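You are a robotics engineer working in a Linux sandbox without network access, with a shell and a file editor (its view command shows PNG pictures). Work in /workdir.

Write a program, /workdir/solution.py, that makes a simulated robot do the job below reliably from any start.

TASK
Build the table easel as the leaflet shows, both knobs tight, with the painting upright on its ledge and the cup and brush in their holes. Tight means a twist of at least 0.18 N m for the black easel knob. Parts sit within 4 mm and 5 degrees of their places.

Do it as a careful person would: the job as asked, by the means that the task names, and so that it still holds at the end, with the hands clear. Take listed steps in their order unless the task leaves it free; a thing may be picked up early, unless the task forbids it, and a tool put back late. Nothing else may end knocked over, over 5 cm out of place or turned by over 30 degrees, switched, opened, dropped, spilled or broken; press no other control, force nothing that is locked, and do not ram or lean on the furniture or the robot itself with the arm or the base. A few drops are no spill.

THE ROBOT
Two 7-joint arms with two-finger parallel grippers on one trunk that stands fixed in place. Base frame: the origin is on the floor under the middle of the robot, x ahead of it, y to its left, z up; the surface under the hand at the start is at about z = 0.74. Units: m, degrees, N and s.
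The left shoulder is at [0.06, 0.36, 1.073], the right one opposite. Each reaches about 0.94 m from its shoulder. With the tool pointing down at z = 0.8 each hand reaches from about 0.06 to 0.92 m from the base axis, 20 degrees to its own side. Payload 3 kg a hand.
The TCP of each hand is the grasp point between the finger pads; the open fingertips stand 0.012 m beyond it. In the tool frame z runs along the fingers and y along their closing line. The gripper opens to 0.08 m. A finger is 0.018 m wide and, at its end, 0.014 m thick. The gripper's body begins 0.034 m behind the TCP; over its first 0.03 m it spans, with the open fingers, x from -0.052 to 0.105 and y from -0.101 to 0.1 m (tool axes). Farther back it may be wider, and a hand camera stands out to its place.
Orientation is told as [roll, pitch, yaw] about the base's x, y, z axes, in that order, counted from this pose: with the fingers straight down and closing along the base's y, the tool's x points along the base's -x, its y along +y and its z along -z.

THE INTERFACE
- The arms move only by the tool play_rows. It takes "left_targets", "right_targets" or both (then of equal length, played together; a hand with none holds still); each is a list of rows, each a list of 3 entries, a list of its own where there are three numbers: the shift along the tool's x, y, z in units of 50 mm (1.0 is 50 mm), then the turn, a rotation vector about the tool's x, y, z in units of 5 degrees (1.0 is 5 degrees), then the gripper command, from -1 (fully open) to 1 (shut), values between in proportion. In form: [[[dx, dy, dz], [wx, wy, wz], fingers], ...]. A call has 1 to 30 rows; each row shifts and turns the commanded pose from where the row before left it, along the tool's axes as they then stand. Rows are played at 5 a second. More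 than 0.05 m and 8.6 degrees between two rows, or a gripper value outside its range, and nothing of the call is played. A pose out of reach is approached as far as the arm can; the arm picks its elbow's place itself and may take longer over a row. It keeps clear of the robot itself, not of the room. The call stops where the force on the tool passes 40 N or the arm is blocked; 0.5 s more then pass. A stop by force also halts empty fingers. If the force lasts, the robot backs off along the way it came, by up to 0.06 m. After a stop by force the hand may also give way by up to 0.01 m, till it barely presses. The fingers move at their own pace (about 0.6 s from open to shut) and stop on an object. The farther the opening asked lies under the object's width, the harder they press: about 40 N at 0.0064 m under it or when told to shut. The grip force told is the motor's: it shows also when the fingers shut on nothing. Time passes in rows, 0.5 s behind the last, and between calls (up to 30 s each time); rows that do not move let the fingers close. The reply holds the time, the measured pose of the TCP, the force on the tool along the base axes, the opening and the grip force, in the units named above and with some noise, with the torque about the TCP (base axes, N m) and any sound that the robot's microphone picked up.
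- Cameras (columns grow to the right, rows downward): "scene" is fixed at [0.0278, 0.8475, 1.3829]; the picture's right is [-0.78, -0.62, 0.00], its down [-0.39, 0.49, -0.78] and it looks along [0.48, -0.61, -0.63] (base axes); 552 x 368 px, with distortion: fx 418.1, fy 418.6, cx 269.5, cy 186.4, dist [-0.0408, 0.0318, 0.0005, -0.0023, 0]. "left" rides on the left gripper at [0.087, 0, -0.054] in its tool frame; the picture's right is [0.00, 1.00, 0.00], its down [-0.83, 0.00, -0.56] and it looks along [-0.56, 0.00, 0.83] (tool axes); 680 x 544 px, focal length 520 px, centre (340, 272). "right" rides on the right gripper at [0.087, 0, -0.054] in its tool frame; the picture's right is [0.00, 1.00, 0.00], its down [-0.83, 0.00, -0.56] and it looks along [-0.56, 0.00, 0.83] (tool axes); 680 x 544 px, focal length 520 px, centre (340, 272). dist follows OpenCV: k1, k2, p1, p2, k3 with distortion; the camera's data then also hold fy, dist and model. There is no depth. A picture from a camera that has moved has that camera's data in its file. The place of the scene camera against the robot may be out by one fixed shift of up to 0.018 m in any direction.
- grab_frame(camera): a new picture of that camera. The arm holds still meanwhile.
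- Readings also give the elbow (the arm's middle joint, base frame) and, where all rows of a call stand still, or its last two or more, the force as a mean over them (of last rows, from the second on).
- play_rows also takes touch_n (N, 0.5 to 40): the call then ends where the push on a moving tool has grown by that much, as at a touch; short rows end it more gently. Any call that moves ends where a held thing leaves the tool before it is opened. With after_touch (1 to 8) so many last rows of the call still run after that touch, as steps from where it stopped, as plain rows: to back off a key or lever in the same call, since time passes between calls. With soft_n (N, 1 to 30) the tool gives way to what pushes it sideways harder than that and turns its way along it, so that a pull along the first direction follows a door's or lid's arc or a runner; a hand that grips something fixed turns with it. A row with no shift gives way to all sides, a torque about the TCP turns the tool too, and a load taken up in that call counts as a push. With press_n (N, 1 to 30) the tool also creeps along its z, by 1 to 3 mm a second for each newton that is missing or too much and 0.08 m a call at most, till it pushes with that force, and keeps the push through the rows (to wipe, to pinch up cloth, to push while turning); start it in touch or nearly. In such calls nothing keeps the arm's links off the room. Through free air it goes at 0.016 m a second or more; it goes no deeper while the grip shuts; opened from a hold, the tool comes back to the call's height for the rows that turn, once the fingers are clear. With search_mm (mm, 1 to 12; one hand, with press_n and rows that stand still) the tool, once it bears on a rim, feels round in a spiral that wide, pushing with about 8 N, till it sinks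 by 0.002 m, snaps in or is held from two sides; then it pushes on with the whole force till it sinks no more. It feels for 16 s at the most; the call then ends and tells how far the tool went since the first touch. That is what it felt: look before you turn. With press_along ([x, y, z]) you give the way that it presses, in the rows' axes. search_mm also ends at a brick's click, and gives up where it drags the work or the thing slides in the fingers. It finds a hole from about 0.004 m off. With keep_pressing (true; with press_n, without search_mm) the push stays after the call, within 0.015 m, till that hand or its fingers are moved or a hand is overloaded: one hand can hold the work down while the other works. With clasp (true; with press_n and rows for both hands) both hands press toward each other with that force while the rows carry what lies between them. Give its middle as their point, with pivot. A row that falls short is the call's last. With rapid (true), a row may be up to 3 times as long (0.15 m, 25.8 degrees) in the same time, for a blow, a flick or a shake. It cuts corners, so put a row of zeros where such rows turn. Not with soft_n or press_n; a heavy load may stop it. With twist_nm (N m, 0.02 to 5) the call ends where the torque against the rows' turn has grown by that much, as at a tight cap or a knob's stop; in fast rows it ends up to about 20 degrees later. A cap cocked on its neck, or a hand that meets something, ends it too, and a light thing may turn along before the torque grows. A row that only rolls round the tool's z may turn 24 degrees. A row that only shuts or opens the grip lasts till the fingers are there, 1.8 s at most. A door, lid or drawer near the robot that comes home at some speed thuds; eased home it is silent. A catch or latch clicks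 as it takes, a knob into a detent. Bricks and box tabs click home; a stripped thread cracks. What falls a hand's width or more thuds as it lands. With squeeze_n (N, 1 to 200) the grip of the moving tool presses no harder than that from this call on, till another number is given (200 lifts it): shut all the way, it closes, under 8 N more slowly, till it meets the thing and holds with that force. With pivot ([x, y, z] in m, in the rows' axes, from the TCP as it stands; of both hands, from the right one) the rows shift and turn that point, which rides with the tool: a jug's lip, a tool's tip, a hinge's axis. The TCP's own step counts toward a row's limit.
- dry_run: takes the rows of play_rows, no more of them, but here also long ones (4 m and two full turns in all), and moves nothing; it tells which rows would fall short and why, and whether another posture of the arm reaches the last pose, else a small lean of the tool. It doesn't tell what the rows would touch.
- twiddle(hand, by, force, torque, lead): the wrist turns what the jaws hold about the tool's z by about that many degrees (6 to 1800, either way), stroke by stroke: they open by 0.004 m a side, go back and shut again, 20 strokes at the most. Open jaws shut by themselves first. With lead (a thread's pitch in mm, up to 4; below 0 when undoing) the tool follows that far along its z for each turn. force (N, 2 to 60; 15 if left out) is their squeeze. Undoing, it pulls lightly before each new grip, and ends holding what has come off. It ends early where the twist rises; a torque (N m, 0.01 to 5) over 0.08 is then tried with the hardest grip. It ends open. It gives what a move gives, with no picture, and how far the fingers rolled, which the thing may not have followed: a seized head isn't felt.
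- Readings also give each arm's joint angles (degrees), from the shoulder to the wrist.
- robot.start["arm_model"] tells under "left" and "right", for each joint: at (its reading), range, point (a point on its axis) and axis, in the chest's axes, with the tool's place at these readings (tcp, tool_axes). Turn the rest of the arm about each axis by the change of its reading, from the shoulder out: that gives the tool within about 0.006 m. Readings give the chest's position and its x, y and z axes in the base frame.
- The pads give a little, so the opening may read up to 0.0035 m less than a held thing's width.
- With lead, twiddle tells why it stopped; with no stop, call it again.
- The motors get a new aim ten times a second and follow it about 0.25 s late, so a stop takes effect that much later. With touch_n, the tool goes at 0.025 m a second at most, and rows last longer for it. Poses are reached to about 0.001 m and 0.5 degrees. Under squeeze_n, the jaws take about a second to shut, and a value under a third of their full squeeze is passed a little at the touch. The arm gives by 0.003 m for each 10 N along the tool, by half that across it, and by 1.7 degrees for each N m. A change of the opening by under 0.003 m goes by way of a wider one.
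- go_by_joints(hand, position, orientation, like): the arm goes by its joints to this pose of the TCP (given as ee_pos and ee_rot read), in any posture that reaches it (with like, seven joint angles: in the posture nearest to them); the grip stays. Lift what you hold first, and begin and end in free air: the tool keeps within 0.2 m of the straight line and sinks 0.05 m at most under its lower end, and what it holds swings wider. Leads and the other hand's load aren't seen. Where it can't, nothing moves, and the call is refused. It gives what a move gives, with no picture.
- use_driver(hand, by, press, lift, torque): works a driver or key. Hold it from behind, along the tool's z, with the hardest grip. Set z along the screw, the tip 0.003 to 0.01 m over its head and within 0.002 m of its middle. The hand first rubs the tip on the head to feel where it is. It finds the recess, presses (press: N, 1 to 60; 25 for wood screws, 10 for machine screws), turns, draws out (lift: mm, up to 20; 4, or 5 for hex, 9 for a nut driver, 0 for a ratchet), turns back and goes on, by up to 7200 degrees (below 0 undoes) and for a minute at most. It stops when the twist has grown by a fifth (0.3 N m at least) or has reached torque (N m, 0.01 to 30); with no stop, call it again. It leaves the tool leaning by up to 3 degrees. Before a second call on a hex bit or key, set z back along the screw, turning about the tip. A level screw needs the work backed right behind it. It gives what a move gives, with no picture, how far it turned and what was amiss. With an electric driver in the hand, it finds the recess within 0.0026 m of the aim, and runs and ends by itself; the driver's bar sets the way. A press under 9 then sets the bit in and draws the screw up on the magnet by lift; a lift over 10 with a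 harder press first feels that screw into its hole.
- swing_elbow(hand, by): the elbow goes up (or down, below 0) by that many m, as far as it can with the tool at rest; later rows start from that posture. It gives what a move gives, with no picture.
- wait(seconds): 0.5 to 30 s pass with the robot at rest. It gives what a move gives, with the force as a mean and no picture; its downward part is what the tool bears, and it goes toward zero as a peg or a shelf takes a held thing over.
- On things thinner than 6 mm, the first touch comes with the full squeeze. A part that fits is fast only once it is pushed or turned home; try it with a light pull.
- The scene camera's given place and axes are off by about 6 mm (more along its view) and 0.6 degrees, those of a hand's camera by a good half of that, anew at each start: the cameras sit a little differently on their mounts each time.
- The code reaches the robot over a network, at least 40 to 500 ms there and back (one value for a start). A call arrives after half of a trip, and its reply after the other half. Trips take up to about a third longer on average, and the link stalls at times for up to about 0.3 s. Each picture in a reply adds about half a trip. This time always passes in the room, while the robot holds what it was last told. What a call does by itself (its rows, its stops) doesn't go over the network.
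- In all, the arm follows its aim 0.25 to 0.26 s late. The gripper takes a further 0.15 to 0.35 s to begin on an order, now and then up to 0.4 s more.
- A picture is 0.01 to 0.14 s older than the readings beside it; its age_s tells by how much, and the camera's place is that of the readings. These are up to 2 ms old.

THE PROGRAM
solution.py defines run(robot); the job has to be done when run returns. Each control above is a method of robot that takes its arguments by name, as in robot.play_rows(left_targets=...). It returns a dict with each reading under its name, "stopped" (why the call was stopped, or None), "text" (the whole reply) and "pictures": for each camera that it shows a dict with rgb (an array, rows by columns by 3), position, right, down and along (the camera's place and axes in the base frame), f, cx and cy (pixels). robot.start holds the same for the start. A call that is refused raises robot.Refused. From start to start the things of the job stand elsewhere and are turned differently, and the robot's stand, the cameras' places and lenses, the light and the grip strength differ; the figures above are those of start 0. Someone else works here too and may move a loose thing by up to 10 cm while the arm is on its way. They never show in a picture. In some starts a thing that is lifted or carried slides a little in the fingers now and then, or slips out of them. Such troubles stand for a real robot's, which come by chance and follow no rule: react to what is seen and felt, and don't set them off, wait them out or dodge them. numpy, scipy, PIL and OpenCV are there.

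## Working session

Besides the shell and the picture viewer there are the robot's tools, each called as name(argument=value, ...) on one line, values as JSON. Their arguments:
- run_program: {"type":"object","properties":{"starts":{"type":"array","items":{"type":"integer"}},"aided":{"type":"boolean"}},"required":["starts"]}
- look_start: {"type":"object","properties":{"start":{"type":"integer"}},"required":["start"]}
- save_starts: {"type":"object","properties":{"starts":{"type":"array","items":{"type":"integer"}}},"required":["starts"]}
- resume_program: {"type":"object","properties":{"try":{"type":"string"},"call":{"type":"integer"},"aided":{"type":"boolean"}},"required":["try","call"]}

Start 0 reads:
clock: 0.0
left_ee_pos: [0.4534, 0.2715, 1.0505]
left_ee_rot: [0.0, 0.0, 0.0]
left_wrist_force: [0.4, -0.1, 0.6]
left_wrist_torque: [-0.02, 0.03, 0.02]
left_grip_width: 0.0799
left_gripper_force: 0.1
left_joint angles: [5.3, -24.0, 7.0, 146.5, 3.4, 57.4, 10.0]
left_elbow: [0.0045, 0.3551, 1.3939]
right_ee_pos: [0.5741, -0.2373, 1.0766]
right_ee_rot: [0.0, 0.0, 0.0]
right_wrist_force: [0.4, -0.4, -0.9]
right_wrist_torque: [-0.02, -0.01, -0.01]
right_grip_width: 0.08
right_gripper_force: 0.1
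right_joint angles: [8.4, -3.5, 4.9, 121.8, 0.3, 61.7, 13.1]
right_elbow: [0.1221, -0.344, 1.394]
chest position: [0.0, -0.0, 1.073]
chest axes: [[1.0, 0.0004, 0.0], [-0.0004, 1.0, 0.0], [0.0, 0.0, 1.0]]
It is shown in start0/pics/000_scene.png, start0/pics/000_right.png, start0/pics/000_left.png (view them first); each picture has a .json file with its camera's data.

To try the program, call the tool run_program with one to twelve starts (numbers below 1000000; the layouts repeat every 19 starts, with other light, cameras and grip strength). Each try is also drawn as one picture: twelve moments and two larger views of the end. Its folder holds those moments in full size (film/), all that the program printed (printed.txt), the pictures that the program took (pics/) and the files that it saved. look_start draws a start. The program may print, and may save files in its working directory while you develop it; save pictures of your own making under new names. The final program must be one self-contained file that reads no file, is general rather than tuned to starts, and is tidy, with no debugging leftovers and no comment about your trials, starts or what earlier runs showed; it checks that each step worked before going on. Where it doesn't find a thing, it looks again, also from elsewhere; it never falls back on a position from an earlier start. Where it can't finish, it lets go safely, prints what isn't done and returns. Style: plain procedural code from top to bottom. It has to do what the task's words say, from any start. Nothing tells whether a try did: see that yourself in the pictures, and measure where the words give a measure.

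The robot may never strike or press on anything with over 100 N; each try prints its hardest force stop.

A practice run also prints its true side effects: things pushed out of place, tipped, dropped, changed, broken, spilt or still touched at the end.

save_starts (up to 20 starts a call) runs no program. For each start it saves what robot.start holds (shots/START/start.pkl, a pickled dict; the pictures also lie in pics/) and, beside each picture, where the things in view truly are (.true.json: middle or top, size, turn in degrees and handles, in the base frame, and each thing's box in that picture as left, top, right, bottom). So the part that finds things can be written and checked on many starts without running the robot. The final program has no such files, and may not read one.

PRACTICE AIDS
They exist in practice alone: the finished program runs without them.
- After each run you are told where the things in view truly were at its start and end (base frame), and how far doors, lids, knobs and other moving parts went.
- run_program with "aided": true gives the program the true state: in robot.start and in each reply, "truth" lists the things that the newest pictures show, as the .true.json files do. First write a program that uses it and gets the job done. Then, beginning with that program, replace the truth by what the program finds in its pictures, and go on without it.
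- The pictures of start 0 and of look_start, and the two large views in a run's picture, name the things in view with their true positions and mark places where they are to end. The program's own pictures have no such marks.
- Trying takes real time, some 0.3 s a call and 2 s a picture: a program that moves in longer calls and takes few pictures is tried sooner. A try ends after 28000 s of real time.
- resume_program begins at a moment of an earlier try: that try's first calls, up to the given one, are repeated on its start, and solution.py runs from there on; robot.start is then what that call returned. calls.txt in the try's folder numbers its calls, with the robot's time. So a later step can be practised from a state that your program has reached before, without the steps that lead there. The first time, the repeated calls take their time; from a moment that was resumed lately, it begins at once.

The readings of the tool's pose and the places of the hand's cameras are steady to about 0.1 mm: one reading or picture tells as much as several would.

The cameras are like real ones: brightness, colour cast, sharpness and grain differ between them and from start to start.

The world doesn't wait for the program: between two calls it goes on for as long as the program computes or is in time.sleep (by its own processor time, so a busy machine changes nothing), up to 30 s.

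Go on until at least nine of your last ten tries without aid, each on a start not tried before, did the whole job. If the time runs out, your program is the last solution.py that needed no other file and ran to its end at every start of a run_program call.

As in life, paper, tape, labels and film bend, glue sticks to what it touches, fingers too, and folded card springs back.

```bash
cd /workdir; ls -laR . | head -50; for f in start0/pics/*.json; do echo $f; cat $f; echo; done; nproc; free -g; python3 -V; pip list 2>/dev/null
```

```text
.:
total 16
drwxr-xr-x  4 agent agent 4096 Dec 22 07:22 .
drwxr-xr-x 22 root  root  4096 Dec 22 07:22 ..
drwxr-xr-x  2 agent agent 4096 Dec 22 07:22 pics
drwxr-xr-x  3 agent agent 4096 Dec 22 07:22 start0

./pics:
total 8
drwxr-xr-x 2 agent agent 4096 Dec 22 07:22 .
drwxr-xr-x 4 agent agent 4096 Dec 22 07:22 ..

./start0:
total 12
drwxr-xr-x 3 agent agent 4096 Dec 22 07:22 .
drwxr-xr-x 4 agent agent 4096 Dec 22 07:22 ..
drwxr-xr-x 2 agent agent 4096 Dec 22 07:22 pics

./start0/pics:
total 1160
drwxr-xr-x 2 agent agent   4096 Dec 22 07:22 .
drwxr-xr-x 3 agent agent   4096 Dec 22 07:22 ..
-rw-r--r-- 1 agent agent    197 Jan  1  1970 000_left.json
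-rw-r--r-- 1 agent agent 429001 Jan  1  1970 000_left.png
-rw-r--r-- 1 agent agent    197 Jan  1  1970 000_right.json
-rw-r--r-- 1 agent agent 421208 Jan  1  1970 000_right.png
-rw-r--r-- 1 agent agent    278 Jan  1  1970 000_scene.json
-rw-r--r-- 1 agent agent 313036 Jan  1  1970 000_scene.png
start0/pics/000_left.json
{"position": [0.3666, 0.2724, 1.1042], "right": [-0.0014, 1.0, -0.0017], "down": [0.8258, 0.0021, 0.5639], "along": [0.5639, -0.0006, -0.8258], "f": 520.5, "cx": 340.0, "cy": 272.0, "age_s": 0.047}
start0/pics/000_right.json
{"position": [0.4881, -0.2362, 1.1305], "right": [-0.0011, 1.0, -0.0019], "down": [0.8261, 0.002, 0.5636], "along": [0.5636, -0.0008, -0.8261], "f": 520.5, "cx": 340.0, "cy": 272.0, "age_s": 0.024}
start0/pics/000_scene.json
{"position": [0.0278, 0.8475, 1.3829], "right": [-0.7839, -0.6209, 0.0], "down": [-0.3907, 0.4931, -0.7773], "along": [0.4827, -0.6093, -0.6291], "f": 418.1, "cx": 269.5, "cy": 186.4, "fy": 418.6, "dist": [-0.0408, 0.0318, 0.0005, -0.0023, 0], "model": "radial", "age_s": 0.015}
2
               total        used        free      shared  buff/cache   available
Mem:               3           0           3           0           0           3
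Swap:              0           0           0
Python 3.13.15
```

View /workdir/start0/pics/000_scene.png

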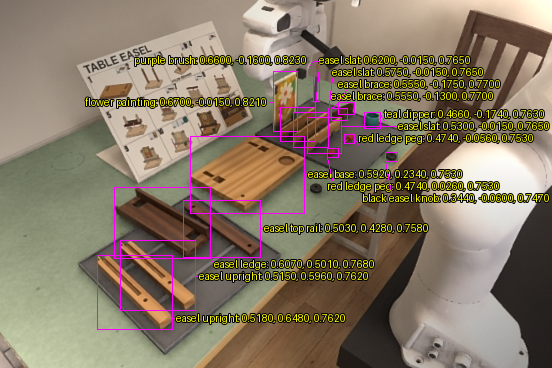

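View /workdir/start0/pics/000_right.png

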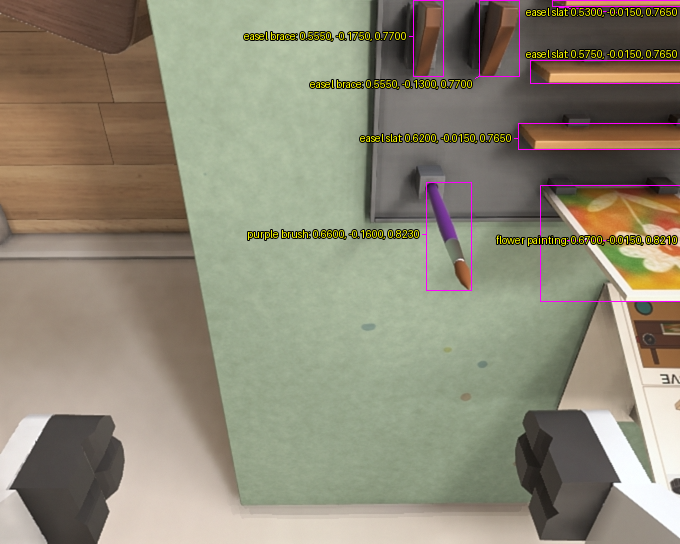

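View /workdir/start0/pics/000_left.png

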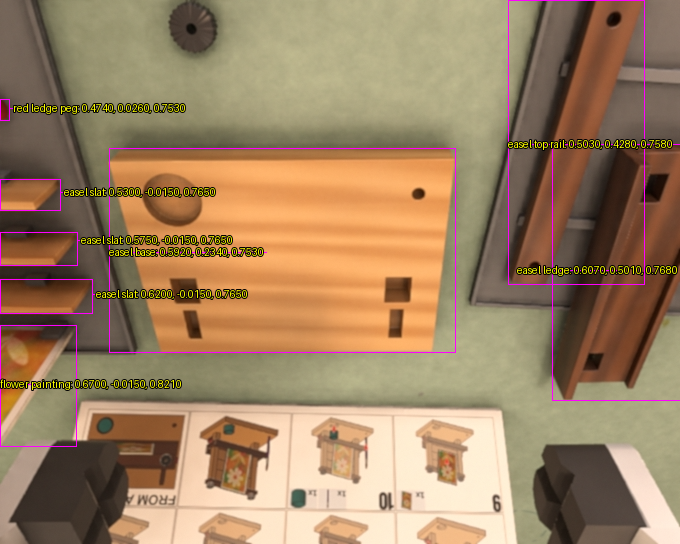

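save_starts(starts=[0,1,2,3,4,5,6,7,8,9,10,11,12,13,14,15,16,17,18])

```text
shots/0: start.pkl, pics/000_scene.true.json, pics/000_right.true.json, pics/000_left.true.json
shots/1: start.pkl, pics/000_scene.true.json, pics/000_right.true.json, pics/000_left.true.json
shots/2: start.pkl, pics/000_scene.true.json, pics/000_right.true.json, pics/000_left.true.json
shots/3: start.pkl, pics/000_scene.true.json, pics/000_right.true.json, pics/000_left.true.json
shots/4: start.pkl, pics/000_scene.true.json, pics/000_right.true.json, pics/000_left.true.json
shots/5: start.pkl, pics/000_scene.true.json, pics/000_right.true.json, pics/000_left.true.json
shots/6: start.pkl, pics/000_scene.true.json, pics/000_right.true.json, pics/000_left.true.json
shots/7: start.pkl, pics/000_scene.true.json, pics/000_right.true.json, pics/000_left.true.json
shots/8: start.pkl, pics/000_scene.true.json, pics/000_right.true.json, pics/000_left.true.json
shots/9: start.pkl, pics/000_scene.true.json, pics/000_right.true.json, pics/000_left.true.json
shots/10: start.pkl, pics/000_scene.true.json, pics/000_right.true.json, pics/000_left.true.json
shots/11: start.pkl, pics/000_scene.true.json, pics/000_right.true.json, pics/000_left.true.json
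shots/12: start.pkl, pics/000_scene.true.json, pics/000_right.true.json, pics/000_left.true.json
shots/13: start.pkl, pics/000_scene.true.json, pics/000_right.true.json, pics/000_left.true.json
shots/14: start.pkl, pics/000_scene.true.json, pics/000_right.true.json, pics/000_left.true.json
shots/15: start.pkl, pics/000_scene.true.json, pics/000_right.true.json, pics/000_left.true.json
shots/16: start.pkl, pics/000_scene.true.json, pics/000_right.true.json, pics/000_left.true.json
shots/17: start.pkl, pics/000_scene.true.json, pics/000_right.true.json, pics/000_left.true.json
shots/18: start.pkl, pics/000_scene.true.json, pics/000_right.true.json, pics/000_left.true.json
```

look_start(start=1)

```text
clock: 0.0
left_ee_pos: [0.5039, 0.2268, 1.0615]
left_ee_rot: [0.0, 0.0, 0.0]
left_wrist_force: [-0.1, -0.3, 0.8]
left_wrist_torque: [-0.04, -0.02, 0.02]
left_grip_width: 0.0803
left_gripper_force: 0.1
left_joint angles: [8.3, -13.8, 8.1, 135.3, 2.3, 58.4, 15.0]
left_elbow: [0.0653, 0.3473, 1.3961]
right_ee_pos: [0.5954, -0.347, 0.9989]
right_ee_rot: [0.0, 0.0, 0.0]
right_wrist_force: [0.6, 0.8, -0.5]
right_wrist_torque: [-0.01, 0.0, 0.01]
right_grip_width: 0.0801
right_gripper_force: 0.1
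right_joint angles: [1.5, 2.8, -0.2, 126.4, 0.0, 50.8, 1.3]
right_elbow: [0.1595, -0.3591, 1.3835]
chest position: [0.0, -0.0, 1.073]
chest axes: [[1.0, 0.0004, 0.0], [-0.0004, 1.0, 0.0], [0.0, 0.0, 1.0]]
pictures: runs/002_start1/pics/000_scene.png, runs/002_start1/pics/000_right.png, runs/002_start1/pics/000_left.png
```

```bash
cd /workdir; ls -R shots/0 runs; cat shots/0/pics/000_scene.true.json; echo; cat shots/0/pics/000_left.true.json; python3 -c "
import pickle
d=pickle.load(open('shots/0/start.pkl','rb'))
for k,v in d.items():
    if k!='pictures': print(k, v)
print({k:{a:(b.shape if a=='rgb' else b) for a,b in v.items()} for k,v in d['pictures'].items()})
"; python3 -c "
import numpy, scipy, cv2, PIL; print(numpy.__version__, scipy.__version__, cv2.__version__, PIL.__version__)"
```

```text
runs:
002_start1

runs/002_start1:
pics

runs/002_start1/pics:
000_left.json
000_left.png
000_right.json
000_right.png
000_scene.json
000_scene.png

shots/0:
pics
start.pkl

shots/0/pics:
000_left.json
000_left.png
000_left.true.json
000_right.json
000_right.png
000_right.true.json
000_scene.json
000_scene.png
000_scene.true.json
{"time_s": 0.0, "things": [{"name": "easel base", "centre": [0.592, 0.234, 0.753], "size": [0.236, 0.176, 0.026], "yaw": -89.0, "tilt": 0, "foot_top_z": [0.74, 0.766], "box": [190, 136, 304, 213]}, {"name": "easel upright", "centre": [0.518, 0.648, 0.762], "size": [0.02, 0.024, 0.217], "yaw": -1.0, "tilt": 90, "foot_top_z": [0.752, 0.772], "box": [97, 255, 172, 329]}, {"name": "easel brace", "centre": [0.555, -0.13, 0.77], "size": [0.01, 0.045, 0.047], "yaw": -90.0, "tilt": 0, "foot_top_z": [0.747, 0.794], "box": [331, 108, 347, 120]}, {"name": "red ledge peg", "centre": [0.474, 0.026, 0.753], "size": [0.014, 0.014, 0.042], "yaw": 0.0, "tilt": 90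, "foot_top_z": [0.745, 0.761], "box": [327, 148, 338, 157]}, {"name": "easel upright", "centre": [0.515, 0.596, 0.762], "size": [0.02, 0.024, 0.217], "yaw": -1.0, "tilt": 90, "foot_top_z": [0.752, 0.772], "box": [120, 240, 195, 310]}, {"name": "easel brace", "centre": [0.555, -0.175, 0.77], "size": [0.01, 0.045, 0.047], "yaw": -90.0, "tilt": 0, "foot_top_z": [0.747, 0.794], "box": [338, 102, 354, 114]}, {"name": "red ledge peg", "centre": [0.474, -0.056, 0.753], "size": [0.014, 0.014, 0.042], "yaw": -180.0, "tilt": 90, "foot_top_z": [0.745, 0.761], "box": [344, 134, 354, 143]}, {"name": "easel ledge", "centre": [0.607, 0.501, 0.768], "size": [0.224, 0.067, 0.034], "yaw": -178.0, "tilt": 1, "foot_top_z": [0.748, 0.788], "box": [114, 187, 210, 258]}, {"name": "easel slat", "centre": [0.53, -0.015, 0.765], "size": [0.16, 0.006, 0.039], "yaw": -90.0, "tilt": 0, "foot_top_z": [0.746, 0.785], "box": [307, 117, 341, 153]}, {"name": "easel slat", "centre": [0.575, -0.015, 0.765], "size": [0.16, 0.006, 0.039], "yaw": -90.0, "tilt": 0, "foot_top_z": [0.746, 0.785], "box": [293, 112, 328, 147]}, {"name": "easel slat", "centre": [0.62, -0.015, 0.765], "size": [0.16, 0.006, 0.039], "yaw": -90.0, "tilt": 0, "foot_top_z": [0.746, 0.785], "box": [280, 107, 315, 141]}, {"name": "easel top rail", "centre": [0.503, 0.428, 0.758], "size": [0.208, 0.028, 0.012], "yaw": -3.0, "tilt": 0, "foot_top_z": [0.752, 0.764], "box": [183, 200, 260, 257]}, {"name": "flower painting", "centre": [0.67, -0.015, 0.821], "size": [0.105, 0.004, 0.15], "yaw": -90.0, "tilt": 0, "foot_top_z": [0.746, 0.896], "box": [273, 71, 297, 131]}, {"name": "teal dipper", "centre": [0.466, -0.174, 0.763], "size": [0.04, 0.04, 0.034], "yaw": -108.0, "tilt": 0, "foot_top_z": [0.746, 0.78], "box": [364, 112, 380, 128]}, {"name":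 "purple brush", "centre": [0.66, -0.16, 0.823], "size": [0.01, 0.01, 0.154], "yaw": -90.0, "tilt": 0, "foot_top_z": [0.746, 0.9], "box": [313, 61, 319, 101]}, {"name": "black easel knob", "centre": [0.344, -0.06, 0.747], "size": [0.028, 0.027, 0.014], "yaw": 90.0, "tilt": 0, "foot_top_z": [0.74, 0.754], "box": [385, 152, 397, 161]}]}
{"time_s": 0.0, "things": [{"name": "easel base", "centre": [0.592, 0.234, 0.753], "size": [0.236, 0.176, 0.026], "yaw": -89.0, "tilt": 0, "foot_top_z": [0.74, 0.766], "box": [109, 148, 455, 352]}, {"name": "easel upright", "centre": [0.518, 0.648, 0.762], "size": [0.02, 0.024, 0.217], "yaw": -1.0, "tilt": 90, "foot_top_z": [0.752, 0.772]}, {"name": "easel brace", "centre": [0.555, -0.13, 0.77], "size": [0.01, 0.045, 0.047], "yaw": -90.0, "tilt": 0, "foot_top_z": [0.747, 0.794]}, {"name": "red ledge peg", "centre": [0.474, 0.026, 0.753], "size": [0.014, 0.014, 0.042], "yaw": 0.0, "tilt": 90, "foot_top_z": [0.745, 0.761], "box": [0, 99, 9, 120]}, {"name": "easel upright", "centre": [0.515, 0.596, 0.762], "size": [0.02, 0.024, 0.217], "yaw": -1.0, "tilt": 90, "foot_top_z": [0.752, 0.772]}, {"name": "easel brace", "centre": [0.555, -0.175, 0.77], "size": [0.01, 0.045, 0.047], "yaw": -90.0, "tilt": 0, "foot_top_z": [0.747, 0.794]}, {"name": "red ledge peg", "centre": [0.474, -0.056, 0.753], "size": [0.014, 0.014, 0.042], "yaw": -180.0, "tilt": 90, "foot_top_z": [0.745, 0.761]}, {"name": "easel ledge", "centre": [0.607, 0.501, 0.768], "size": [0.224, 0.067, 0.034], "yaw": -178.0, "tilt": 1, "foot_top_z": [0.748, 0.788], "box": [552, 144, 680, 400]}, {"name": "easel slat", "centre": [0.53, -0.015, 0.765], "size": [0.16, 0.006, 0.039], "yaw": -90.0, "tilt": 0, "foot_top_z": [0.746, 0.785], "box": [0, 179, 60, 210]}, {"name": "easel slat", "centre":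 [0.575, -0.015, 0.765], "size": [0.16, 0.006, 0.039], "yaw": -90.0, "tilt": 0, "foot_top_z": [0.746, 0.785], "box": [0, 232, 77, 265]}, {"name": "easel slat", "centre": [0.62, -0.015, 0.765], "size": [0.16, 0.006, 0.039], "yaw": -90.0, "tilt": 0, "foot_top_z": [0.746, 0.785], "box": [0, 279, 92, 313]}, {"name": "easel top rail", "centre": [0.503, 0.428, 0.758], "size": [0.208, 0.028, 0.012], "yaw": -3.0, "tilt": 0, "foot_top_z": [0.752, 0.764], "box": [508, 0, 644, 284]}, {"name": "flower painting", "centre": [0.67, -0.015, 0.821], "size": [0.105, 0.004, 0.15], "yaw": -90.0, "tilt": 0, "foot_top_z": [0.746, 0.896], "box": [0, 325, 76, 446]}, {"name": "teal dipper", "centre": [0.466, -0.174, 0.763], "size": [0.04, 0.04, 0.034], "yaw": -108.0, "tilt": 0, "foot_top_z": [0.746, 0.78]}, {"name": "purple brush", "centre": [0.66, -0.16, 0.823], "size": [0.01, 0.01, 0.154], "yaw": -90.0, "tilt": 0, "foot_top_z": [0.746, 0.9]}, {"name": "black easel knob", "centre": [0.344, -0.06, 0.747], "size": [0.028, 0.027, 0.014], "yaw": 90.0, "tilt": 0, "foot_top_z": [0.74, 0.754]}]}stopped None
text clock: 0.0
left_ee_pos: [0.4534, 0.2715, 1.0505]
left_ee_rot: [0.0, 0.0, 0.0]
left_wrist_force: [0.4, -0.1, 0.6]
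left_wrist_torque: [-0.02, 0.03, 0.02]
left_grip_width: 0.0799
left_gripper_force: 0.1
left_joint angles: [5.3, -24.0, 7.0, 146.5, 3.4, 57.4, 10.0]
left_elbow: [0.0045, 0.3551, 1.3939]
right_ee_pos: [0.5741, -0.2373, 1.0766]
right_ee_rot: [0.0, 0.0, 0.0]
right_wrist_force: [0.4, -0.4, -0.9]
right_wrist_torque: [-0.02, -0.01, -0.01]
right_grip_width: 0.08
right_gripper_force: 0.1
right_joint angles: [8.4, -3.5, 4.9, 121.8, 0.3, 61.7, 13.1]
right_elbow: [0.1221, -0.344, 1.394]
chest position: [0.0, -0.0, 1.073]
chest axes: [[1.0, 0.0004, 0.0], [-0.0004, 1.0, 0.0], [0.0, 0.0, 1.0]]
clock 0.0
left_ee_pos [0.4534, 0.2715, 1.0505]
left_ee_rot [0.0, 0.0, 0.0]
left_wrist_force [0.4, -0.1, 0.6]
left_wrist_torque [-0.02, 0.03, 0.02]
left_grip_width 0.0799
left_gripper_force 0.1
left_joint angles [5.3, -24.0, 7.0, 146.5, 3.4, 57.4, 10.0]
left_elbow [0.0045, 0.3551, 1.3939]
right_ee_pos [0.5741, -0.2373, 1.0766]
right_ee_rot [0.0, 0.0, 0.0]
right_wrist_force [0.4, -0.4, -0.9]
right_wrist_torque [-0.02, -0.01, -0.01]
right_grip_width 0.08
right_gripper_force 0.1
right_joint angles [8.4, -3.5, 4.9, 121.8, 0.3, 61.7, 13.1]
right_elbow [0.1221, -0.344, 1.394]
chest position [0.0, -0.0, 1.073]
chest axes [[1.0, 0.0004, 0.0], [-0.0004, 1.0, 0.0], [0.0, 0.0, 1.0]]
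arm_model {'left': {'at': [5.33, -24.03, 7.05, 146.5, 3.4, 57.4, 9.96], 'range': [[-164.0, 164.0], [-99.0, 99.0], [-164.0, 164.0], [6.0, 174.0], [-164.0, 164.0], [-33.0, 179.0], [-209.0, 119.0]], 'point': [[0.06, 0.36, 0.0], [0.06, 0.36, 0.0], [-0.0681, 0.372, 0.2886], [0.0054, 0.3549, 0.322], [0.3669, 0.2866, 0.1845], [0.3669, 0.2866, 0.1845], [0.4536, 0.2714, 0.0775]], 'axis': [[0.0, 0.0, -1.0], [0.093, 0.9957, 0.0], [0.4054, -0.0379, -0.9133], [0.2038, 0.9777, 0.05], [-0.8299, 0.1455, 0.5386], [0.1727, 0.985, 0.0], [-0.0001, 0.0, 1.0]], 'slides': [False, False, False, False, False, False, False], 'tcp': [0.4536, 0.2714, -0.0225], 'tool_axes': [[-1.0, -0.0004, -0.0001], [-0.0004, 1.0, 0.0], [0.0001, 0.0, -1.0]]}, 'right': {'at': [8.4, -3.47, 4.93, 121.79, 0.34, 61.68, 13.15], 'range': [[-164.0, 164.0], [-99.0, 99.0], [-164.0, 164.0], [6.0, 174.0], [-164.0, 164.0], [-33.0, 179.0], [-209.0, 119.0]], 'point': [[0.06, -0.36, 0.0], [0.06, -0.36, 0.0], [0.0411, -0.3628, 0.3154], [0.1212, -0.3438, 0.3204], [0.4883, -0.2574, 0.2108], [0.4883, -0.2574, 0.2108], [0.574, -0.2374, 0.1038]], 'axis': [[0.0, 0.0, 1.0], [-0.1461, 0.9893, 0.0], [-0.06, -0.0089, 0.9982], [-0.2305, 0.9731, -0.0052], [0.8571, 0.2005, -0.4745], [-0.2278, 0.9737, 0.0], [-0.0001, 0.0, -1.0]], 'slides': [False, False, False, False, False, False, False], 'tcp': [0.574, -0.2374, 0.0038], 'tool_axes': [[-1.0, -0.0003, 0.0001], [-0.0003, 1.0, 0.0], [-0.0001, 0.0, -1.0]]}}
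{'scene': {'position': array([0.0278, 0.8475, 1.3829]), 'right': array([-0.7839, -0.6209,  0.    ]), 'down': array([-0.3907,  0.4931, -0.7773]), 'along': array([ 0.4827, -0.6093, -0.6291]), 'f': 418.1, 'cx': 269.5, 'cy': 186.4, 'fy': 418.6, 'dist': array([-0.0408,  0.0318,  0.0005, -0.0023,  0.    ]), 'model': 'radial', 'age_s': 0.015, 'rgb': (368, 552, 3)}, 'right': {'position': array([ 0.4881, -0.2362,  1.1305]), 'right': array([-0.0011,  1.    , -0.0019]), 'down': array([0.8261, 0.002 , 0.5636]), 'along': array([ 5.636e-01, -8.000e-04, -8.261e-01]), 'f': 520.5, 'cx': 340.0, 'cy': 272.0, 'age_s': 0.024, 'rgb': (544, 680, 3)}, 'left': {'position': array([0.3666, 0.2724, 1.1042]), 'right': array([-0.0014,  1.    , -0.0017]), 'down': array([0.8258, 0.0021, 0.5639]), 'along': array([ 5.639e-01, -6.000e-04, -8.258e-01]), 'f': 520.5, 'cx': 340.0, 'cy': 272.0, 'age_s': 0.047, 'rgb': (544, 680, 3)}}
2.3.5 1.16.1 4.12.0 12.3.0
```

View /workdir/runs/002_start1/pics/000_scene.png

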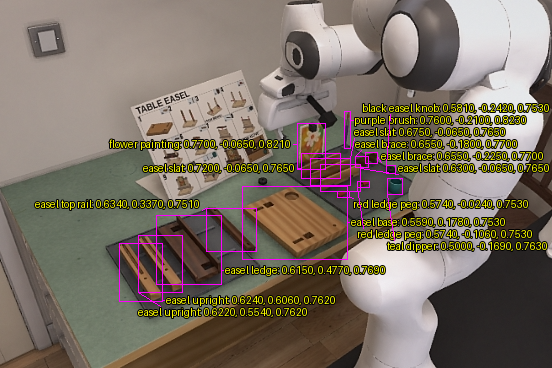

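```bash
cd /workdir; mkdir -p dev; cat > dev/mont.py <<'E'
import pickle, numpy as np, cv2, json
ims=[pickle.load(open(f'shots/{i}/start.pkl','rb')) for i in range(19)]
for k in range(0,19,6):
    a=[d['pictures']['scene']['rgb'] for d in ims[k:k+6]]
    print([x.shape for x in a])
    a=[cv2.resize(x,(660,440)) for x in a]
    while len(a)<6: a.append(a[0]*0)
    m=np.vstack([np.hstack(a[:3]),np.hstack(a[3:])])
    cv2.imwrite(f'dev/m{k}.png',m[...,::-1])
for i in range(19):
    d=ims[i]
    print(i, d['left_ee_pos'], d['right_ee_pos'], d['pictures']['scene']['position'], d['pictures']['left']['f'], d['pictures']['left']['rgb'].shape, d['chest position'], d['pictures']['left'].keys())
    th={}
    for c in ['scene','left','right']:
        for t in json.load(open(f'shots/{i}/pics/000_{c}.true.json'))['things']:
            th[(t['name'],tuple(t['centre']))]=t
    for k in sorted(th):
        t=th[k]
        print('   ',t['name'],t['centre'],t['size'],t['yaw'],t['tilt'],t['foot_top_z'], {a:b for a,b in t.items() if a not in ('name','centre','size','yaw','tilt','foot_top_z','box')} or '')
E
python3 dev/mont.py > dev/truth.txt; grep -v '^   ' dev/truth.txt | cut -c1-200; head -80 dev/truth.txt | tail -60
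```

```text
[(368, 552, 3), (368, 552, 3), (368, 552, 3), (368, 552, 3), (368, 552, 3), (368, 552, 3)]
[(368, 552, 3), (368, 552, 3), (368, 552, 3), (368, 552, 3), (368, 552, 3), (368, 552, 3)]
[(368, 552, 3), (368, 552, 3), (368, 552, 3), (368, 552, 3), (368, 552, 3), (368, 552, 3)]
[(368, 552, 3)]
0 [0.4534, 0.2715, 1.0505] [0.5741, -0.2373, 1.0766] [0.0278 0.8475 1.3829] 520.5 (544, 680, 3) [0.0, -0.0, 1.073] dict_keys(['position', 'right', 'down', 'along', 'f', 'cx', 'cy', 'age_s', 'rgb'])
1 [0.5039, 0.2268, 1.0615] [0.5954, -0.347, 0.9989] [-0.2577  0.8742  1.5584] 520.5 (544, 680, 3) [0.0, -0.0, 1.073] dict_keys(['position', 'right', 'down', 'along', 'f', 'cx', 'cy', 'age_s', 'rgb'])
2 [0.4982, 0.2061, 1.0619] [0.603, -0.3181, 1.0604] [0.0256 0.7937 1.4742] 520.5 (544, 680, 3) [0.0001, -0.0, 1.0729] dict_keys(['position', 'right', 'down', 'along', 'f', 'cx', 'cy', 'age_s', 'rgb'])
3 [0.6003, 0.345, 0.9896] [0.6316, -0.1279, 1.0106] [-0.057  -0.1388  1.616 ] 520.5 (544, 680, 3) [0.0, 0.0001, 1.0731] dict_keys(['position', 'right', 'down', 'along', 'f', 'cx', 'cy', 'age_s', 'rgb'
4 [0.6346, 0.1461, 1.0438] [0.5208, -0.332, 1.0677] [0.1099 0.6643 1.4864] 520.5 (544, 680, 3) [-0.0001, -0.0, 1.0731] dict_keys(['position', 'right', 'down', 'along', 'f', 'cx', 'cy', 'age_s', 'rgb']
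5 [0.5206, 0.1887, 1.0788] [0.4467, -0.2948, 0.9891] [0.0218 0.6979 1.5157] 520.5 (544, 680, 3) [0.0001, -0.0, 1.0731] dict_keys(['position', 'right', 'down', 'along', 'f', 'cx', 'cy', 'age_s', 'rgb']
6 [0.5615, 0.1634, 1.0854] [0.4924, -0.2986, 1.0877] [0.1048 1.2426 1.4424] 520.5 (544, 680, 3) [-0.0, 0.0001, 1.073] dict_keys(['position', 'right', 'down', 'along', 'f', 'cx', 'cy', 'age_s', 'rgb'])
7 [0.6429, 0.1489, 1.0468] [0.5398, -0.2863, 1.0747] [ 0.1382 -0.8163  2.2132] 520.5 (544, 680, 3) [0.0, -0.0001, 1.0728] dict_keys(['position', 'right', 'down', 'along', 'f', 'cx', 'cy', 'age_s', 'rg
8 [0.5247, 0.2013, 1.0698] [0.5829, -0.1966, 0.9928] [-0.0381  0.9515  1.8116] 520.5 (544, 680, 3) [0.0001, 0.0001, 1.0729] dict_keys(['position', 'right', 'down', 'along', 'f', 'cx', 'cy', 'age_s', '
9 [0.5943, 0.1563, 1.0198] [0.6131, -0.3116, 0.989] [0.0807 0.7198 1.4444] 520.5 (544, 680, 3) [0.0001, 0.0001, 1.073] dict_keys(['position', 'right', 'down', 'along', 'f', 'cx', 'cy', 'age_s', 'rgb']
10 [0.6553, 0.0218, 1.0178] [0.4344, -0.3869, 1.0611] [-0.0102 -1.0638  2.1972] 520.5 (544, 680, 3) [-0.0001, -0.0, 1.0732] dict_keys(['position', 'right', 'down', 'along', 'f', 'cx', 'cy', 'age_s', '
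11 [0.5958, 0.1457, 1.0126] [0.4711, -0.2639, 1.0601] [0.1848 0.685  1.5768] 520.5 (544, 680, 3) [0.0001, -0.0002, 1.073] dict_keys(['position', 'right', 'down', 'along', 'f', 'cx', 'cy', 'age_s', 'rg
12 [0.5626, 0.2489, 1.0814] [0.5144, -0.2122, 1.0247] [0.0481 1.1725 1.6088] 520.5 (544, 680, 3) [-0.0, -0.0001, 1.0731] dict_keys(['position', 'right', 'down', 'along', 'f', 'cx', 'cy', 'age_s', 'rgb
13 [0.612, 0.2776, 1.0546] [0.5469, -0.1503, 1.0274] [0.056  1.0933 1.624 ] 520.5 (544, 680, 3) [-0.0003, -0.0001, 1.0729] dict_keys(['position', 'right', 'down', 'along', 'f', 'cx', 'cy', 'age_s', 'r
14 [0.5332, 0.2579, 1.0456] [0.5923, -0.2278, 1.0151] [0.2791 0.3555 1.7423] 520.5 (544, 680, 3) [-0.0, 0.0001, 1.073] dict_keys(['position', 'right', 'down', 'along', 'f', 'cx', 'cy', 'age_s', 'rgb']
15 [0.5787, 0.2094, 1.0527] [0.5929, -0.3405, 1.0628] [0.2552 0.834  1.5152] 520.5 (544, 680, 3) [0.0, -0.0, 1.073] dict_keys(['position', 'right', 'down', 'along', 'f', 'cx', 'cy', 'age_s', 'rgb'])
16 [0.6196, 0.1844, 1.0082] [0.52, -0.2526, 0.9973] [0.1059 1.0065 1.0977] 520.5 (544, 680, 3) [0.0, 0.0, 1.073] dict_keys(['position', 'right', 'down', 'along', 'f', 'cx', 'cy', 'age_s', 'rgb'])
17 [0.5767, 0.1688, 0.9863] [0.547, -0.2163, 1.039] [0.1784 0.6996 1.5474] 520.5 (544, 680, 3) [0.0001, 0.0001, 1.0729] dict_keys(['position', 'right', 'down', 'along', 'f', 'cx', 'cy', 'age_s', 'rgb'
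18 [0.4974, 0.2527, 1.0666] [0.5225, -0.1664, 1.0168] [0.1902 0.8602 1.4861] 520.5 (544, 680, 3) [-0.0001, 0.0002, 1.0729] dict_keys(['position', 'right', 'down', 'along', 'f', 'cx', 'cy', 'age_s', 'r
    teal dipper [0.466, -0.174, 0.763] [0.04, 0.04, 0.034] -108.0 0 [0.746, 0.78] 
1 [0.5039, 0.2268, 1.0615] [0.5954, -0.347, 0.9989] [-0.2577  0.8742  1.5584] 520.5 (544, 680, 3) [0.0, -0.0, 1.073] dict_keys(['position', 'right', 'down', 'along', 'f', 'cx', 'cy', 'age_s', 'rgb'])
    black easel knob [0.581, -0.242, 0.753] [0.028, 0.027, 0.014] 22.0 3 [0.745, 0.762] 
    easel base [0.559, 0.178, 0.753] [0.236, 0.176, 0.026] 1.0 0 [0.74, 0.766] 
    easel brace [0.655, -0.225, 0.77] [0.01, 0.045, 0.047] -90.0 0 [0.747, 0.794] 
    easel brace [0.655, -0.18, 0.77] [0.01, 0.045, 0.047] -90.0 0 [0.747, 0.794] 
    easel ledge [0.615, 0.477, 0.769] [0.224, 0.067, 0.034] 178.0 0 [0.752, 0.786] 
    easel slat [0.63, -0.065, 0.765] [0.16, 0.006, 0.039] -90.0 0 [0.746, 0.785] 
    easel slat [0.675, -0.065, 0.765] [0.16, 0.006, 0.039] -90.0 0 [0.746, 0.785] 
    easel slat [0.72, -0.065, 0.765] [0.16, 0.006, 0.039] -90.0 0 [0.746, 0.785] 
    easel top rail [0.634, 0.337, 0.751] [0.208, 0.028, 0.012] -2.0 25 [0.74, 0.763] 
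    easel upright [0.622, 0.554, 0.762] [0.02, 0.024, 0.217] 10.0 90 [0.752, 0.772] 
    easel upright [0.624, 0.606, 0.762] [0.02, 0.024, 0.217] 10.0 90 [0.752, 0.772] 
    flower painting [0.77, -0.065, 0.821] [0.105, 0.004, 0.15] -90.0 0 [0.746, 0.896] 
    purple brush [0.76, -0.21, 0.823] [0.01, 0.01, 0.154] -90.0 0 [0.746, 0.9] 
    red ledge peg [0.574, -0.106, 0.753] [0.014, 0.014, 0.042] -180.0 90 [0.745, 0.761] 
    red ledge peg [0.574, -0.024, 0.753] [0.014, 0.014, 0.042] 0.0 90 [0.745, 0.761] 
    teal dipper [0.5, -0.169, 0.763] [0.04, 0.04, 0.034] 71.0 0 [0.746, 0.78] 
2 [0.4982, 0.2061, 1.0619] [0.603, -0.3181, 1.0604] [0.0256 0.7937 1.4742] 520.5 (544, 680, 3) [0.0001, -0.0, 1.0729] dict_keys(['position', 'right', 'down', 'along', 'f', 'cx', 'cy', 'age_s', 'rgb'])
    black easel knob [0.487, -0.003, 0.75] [0.028, 0.027, 0.014] 11.0 22 [0.737, 0.762] 
    easel base [0.452, 0.136, 0.753] [0.236, 0.176, 0.026] -5.0 0 [0.74, 0.766] 
    easel brace [0.455, -0.275, 0.77] [0.01, 0.045, 0.047] -90.0 0 [0.747, 0.794] 
    easel brace [0.455, -0.23, 0.77] [0.01, 0.045, 0.047] -90.0 0 [0.747, 0.794] 
    easel ledge [0.425, 0.423, 0.769] [0.224, 0.067, 0.034] -180.0 0 [0.752, 0.786] 
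    easel slat [0.43, -0.115, 0.765] [0.16, 0.006, 0.039] -90.0 0 [0.746, 0.785] 
    easel slat [0.475, -0.115, 0.765] [0.16, 0.006, 0.039] -90.0 0 [0.746, 0.785] 
    easel slat [0.52, -0.115, 0.765] [0.16, 0.006, 0.039] -90.0 0 [0.746, 0.785] 
    easel top rail [0.343, 0.335, 0.757] [0.208, 0.028, 0.012] 167.0 1 [0.749, 0.766] 
    easel upright [0.428, 0.5, 0.762] [0.02, 0.024, 0.217] 9.0 90 [0.752, 0.772] 
    easel upright [0.428, 0.552, 0.762] [0.02, 0.024, 0.217] 9.0 90 [0.752, 0.772] 
    flower painting [0.57, -0.115, 0.821] [0.105, 0.004, 0.15] -90.0 0 [0.746, 0.896] 
    purple brush [0.56, -0.26, 0.823] [0.01, 0.01, 0.154] -90.0 0 [0.746, 0.9] 
    red ledge peg [0.374, -0.156, 0.753] [0.014, 0.014, 0.042] -180.0 90 [0.745, 0.761] 
    red ledge peg [0.374, -0.074, 0.753] [0.014, 0.014, 0.042] 0.0 90 [0.745, 0.761] 
    teal dipper [0.596, -0.335, 0.757] [0.04, 0.04, 0.034] -106.0 0 [0.74, 0.774] 
3 [0.6003, 0.345, 0.9896] [0.6316, -0.1279, 1.0106] [-0.057  -0.1388  1.616 ] 520.5 (544, 680, 3) [0.0, 0.0001, 1.0731] dict_keys(['position', 'right', 'down', 'along', 'f', 'cx', 'cy', 'age_s', 'rgb'])
    black easel knob [0.392, 0.214, 0.747] [0.028, 0.027, 0.014] -18.0 0 [0.74, 0.754] 
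    easel base [0.548, 0.237, 0.753] [0.236, 0.176, 0.026] -84.0 0 [0.74, 0.766] 
    easel brace [0.513, -0.132, 0.77] [0.01, 0.045, 0.047] -88.0 0 [0.747, 0.794] 
    easel brace [0.515, -0.177, 0.77] [0.01, 0.045, 0.047] -88.0 0 [0.747, 0.794] 
    easel ledge [0.425, 0.754, 0.762] [0.224, 0.067, 0.034] 164.0 3 [0.74, 0.784] 
    easel slat [0.483, -0.018, 0.765] [0.16, 0.006, 0.039] -88.0 0 [0.746, 0.785] 
    easel slat [0.528, -0.017, 0.765] [0.16, 0.006, 0.039] -88.0 0 [0.746, 0.785] 
    easel slat [0.573, -0.015, 0.765] [0.16, 0.006, 0.039] -88.0 0 [0.746, 0.785] 
    easel top rail [0.452, 0.437, 0.758] [0.208, 0.028, 0.012] 2.0 0 [0.752, 0.764] 
    easel upright [0.449, 0.657, 0.762] [0.02, 0.024, 0.217] 30.0 90 [0.752, 0.772] 
    easel upright [0.451, 0.605, 0.762] [0.02, 0.024, 0.217] 30.0 90 [0.752, 0.772] 
    flower painting [0.623, -0.013, 0.821] [0.105, 0.004, 0.15] -88.0 0 [0.746, 0.896] 
    purple brush [0.619, -0.158, 0.823] [0.01, 0.01, 0.154] -88.0 0 [0.746, 0.9] 
    red ledge peg [0.426, 0.02, 0.753] [0.014, 0.014, 0.042] 2.0 90 [0.745, 0.761] 
    red ledge peg [0.429, -0.062, 0.753] [0.014, 0.014, 0.042] -178.0 90 [0.745, 0.761] 
    teal dipper [0.45, -0.141, 0.763] [0.04, 0.04, 0.034] 132.0 0 [0.746, 0.78] 
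4 [0.6346, 0.1461, 1.0438] [0.5208, -0.332, 1.0677] [0.1099 0.6643 1.4864] 520.5 (544, 680, 3) [-0.0001, -0.0, 1.0731] dict_keys(['position', 'right', 'down', 'along', 'f', 'cx', 'cy', 'age_s', 'rgb'])
    black easel knob [0.395, -0.24, 0.747] [0.028, 0.027, 0.014] -94.0 0 [0.74, 0.754] 
    easel base [0.58, 0.14, 0.753] [0.236, 0.176, 0.026] -92.0 0 [0.74, 0.766] 
    easel brace [0.605, -0.275, 0.77] [0.01, 0.045, 0.047] -90.0 0 [0.747, 0.794] 
    easel brace [0.605, -0.23, 0.77] [0.01, 0.045, 0.047] -90.0 0 [0.747, 0.794] 
    easel ledge [0.546, 0.375, 0.769] [0.224, 0.067, 0.034] 36.0 1 [0.749, 0.788] 
    easel slat [0.58, -0.115, 0.765] [0.16, 0.006, 0.039] -90.0 0 [0.746, 0.785] 
    easel slat [0.625, -0.115, 0.765] [0.16, 0.006, 0.039] -90.0 0 [0.746, 0.785] 
```

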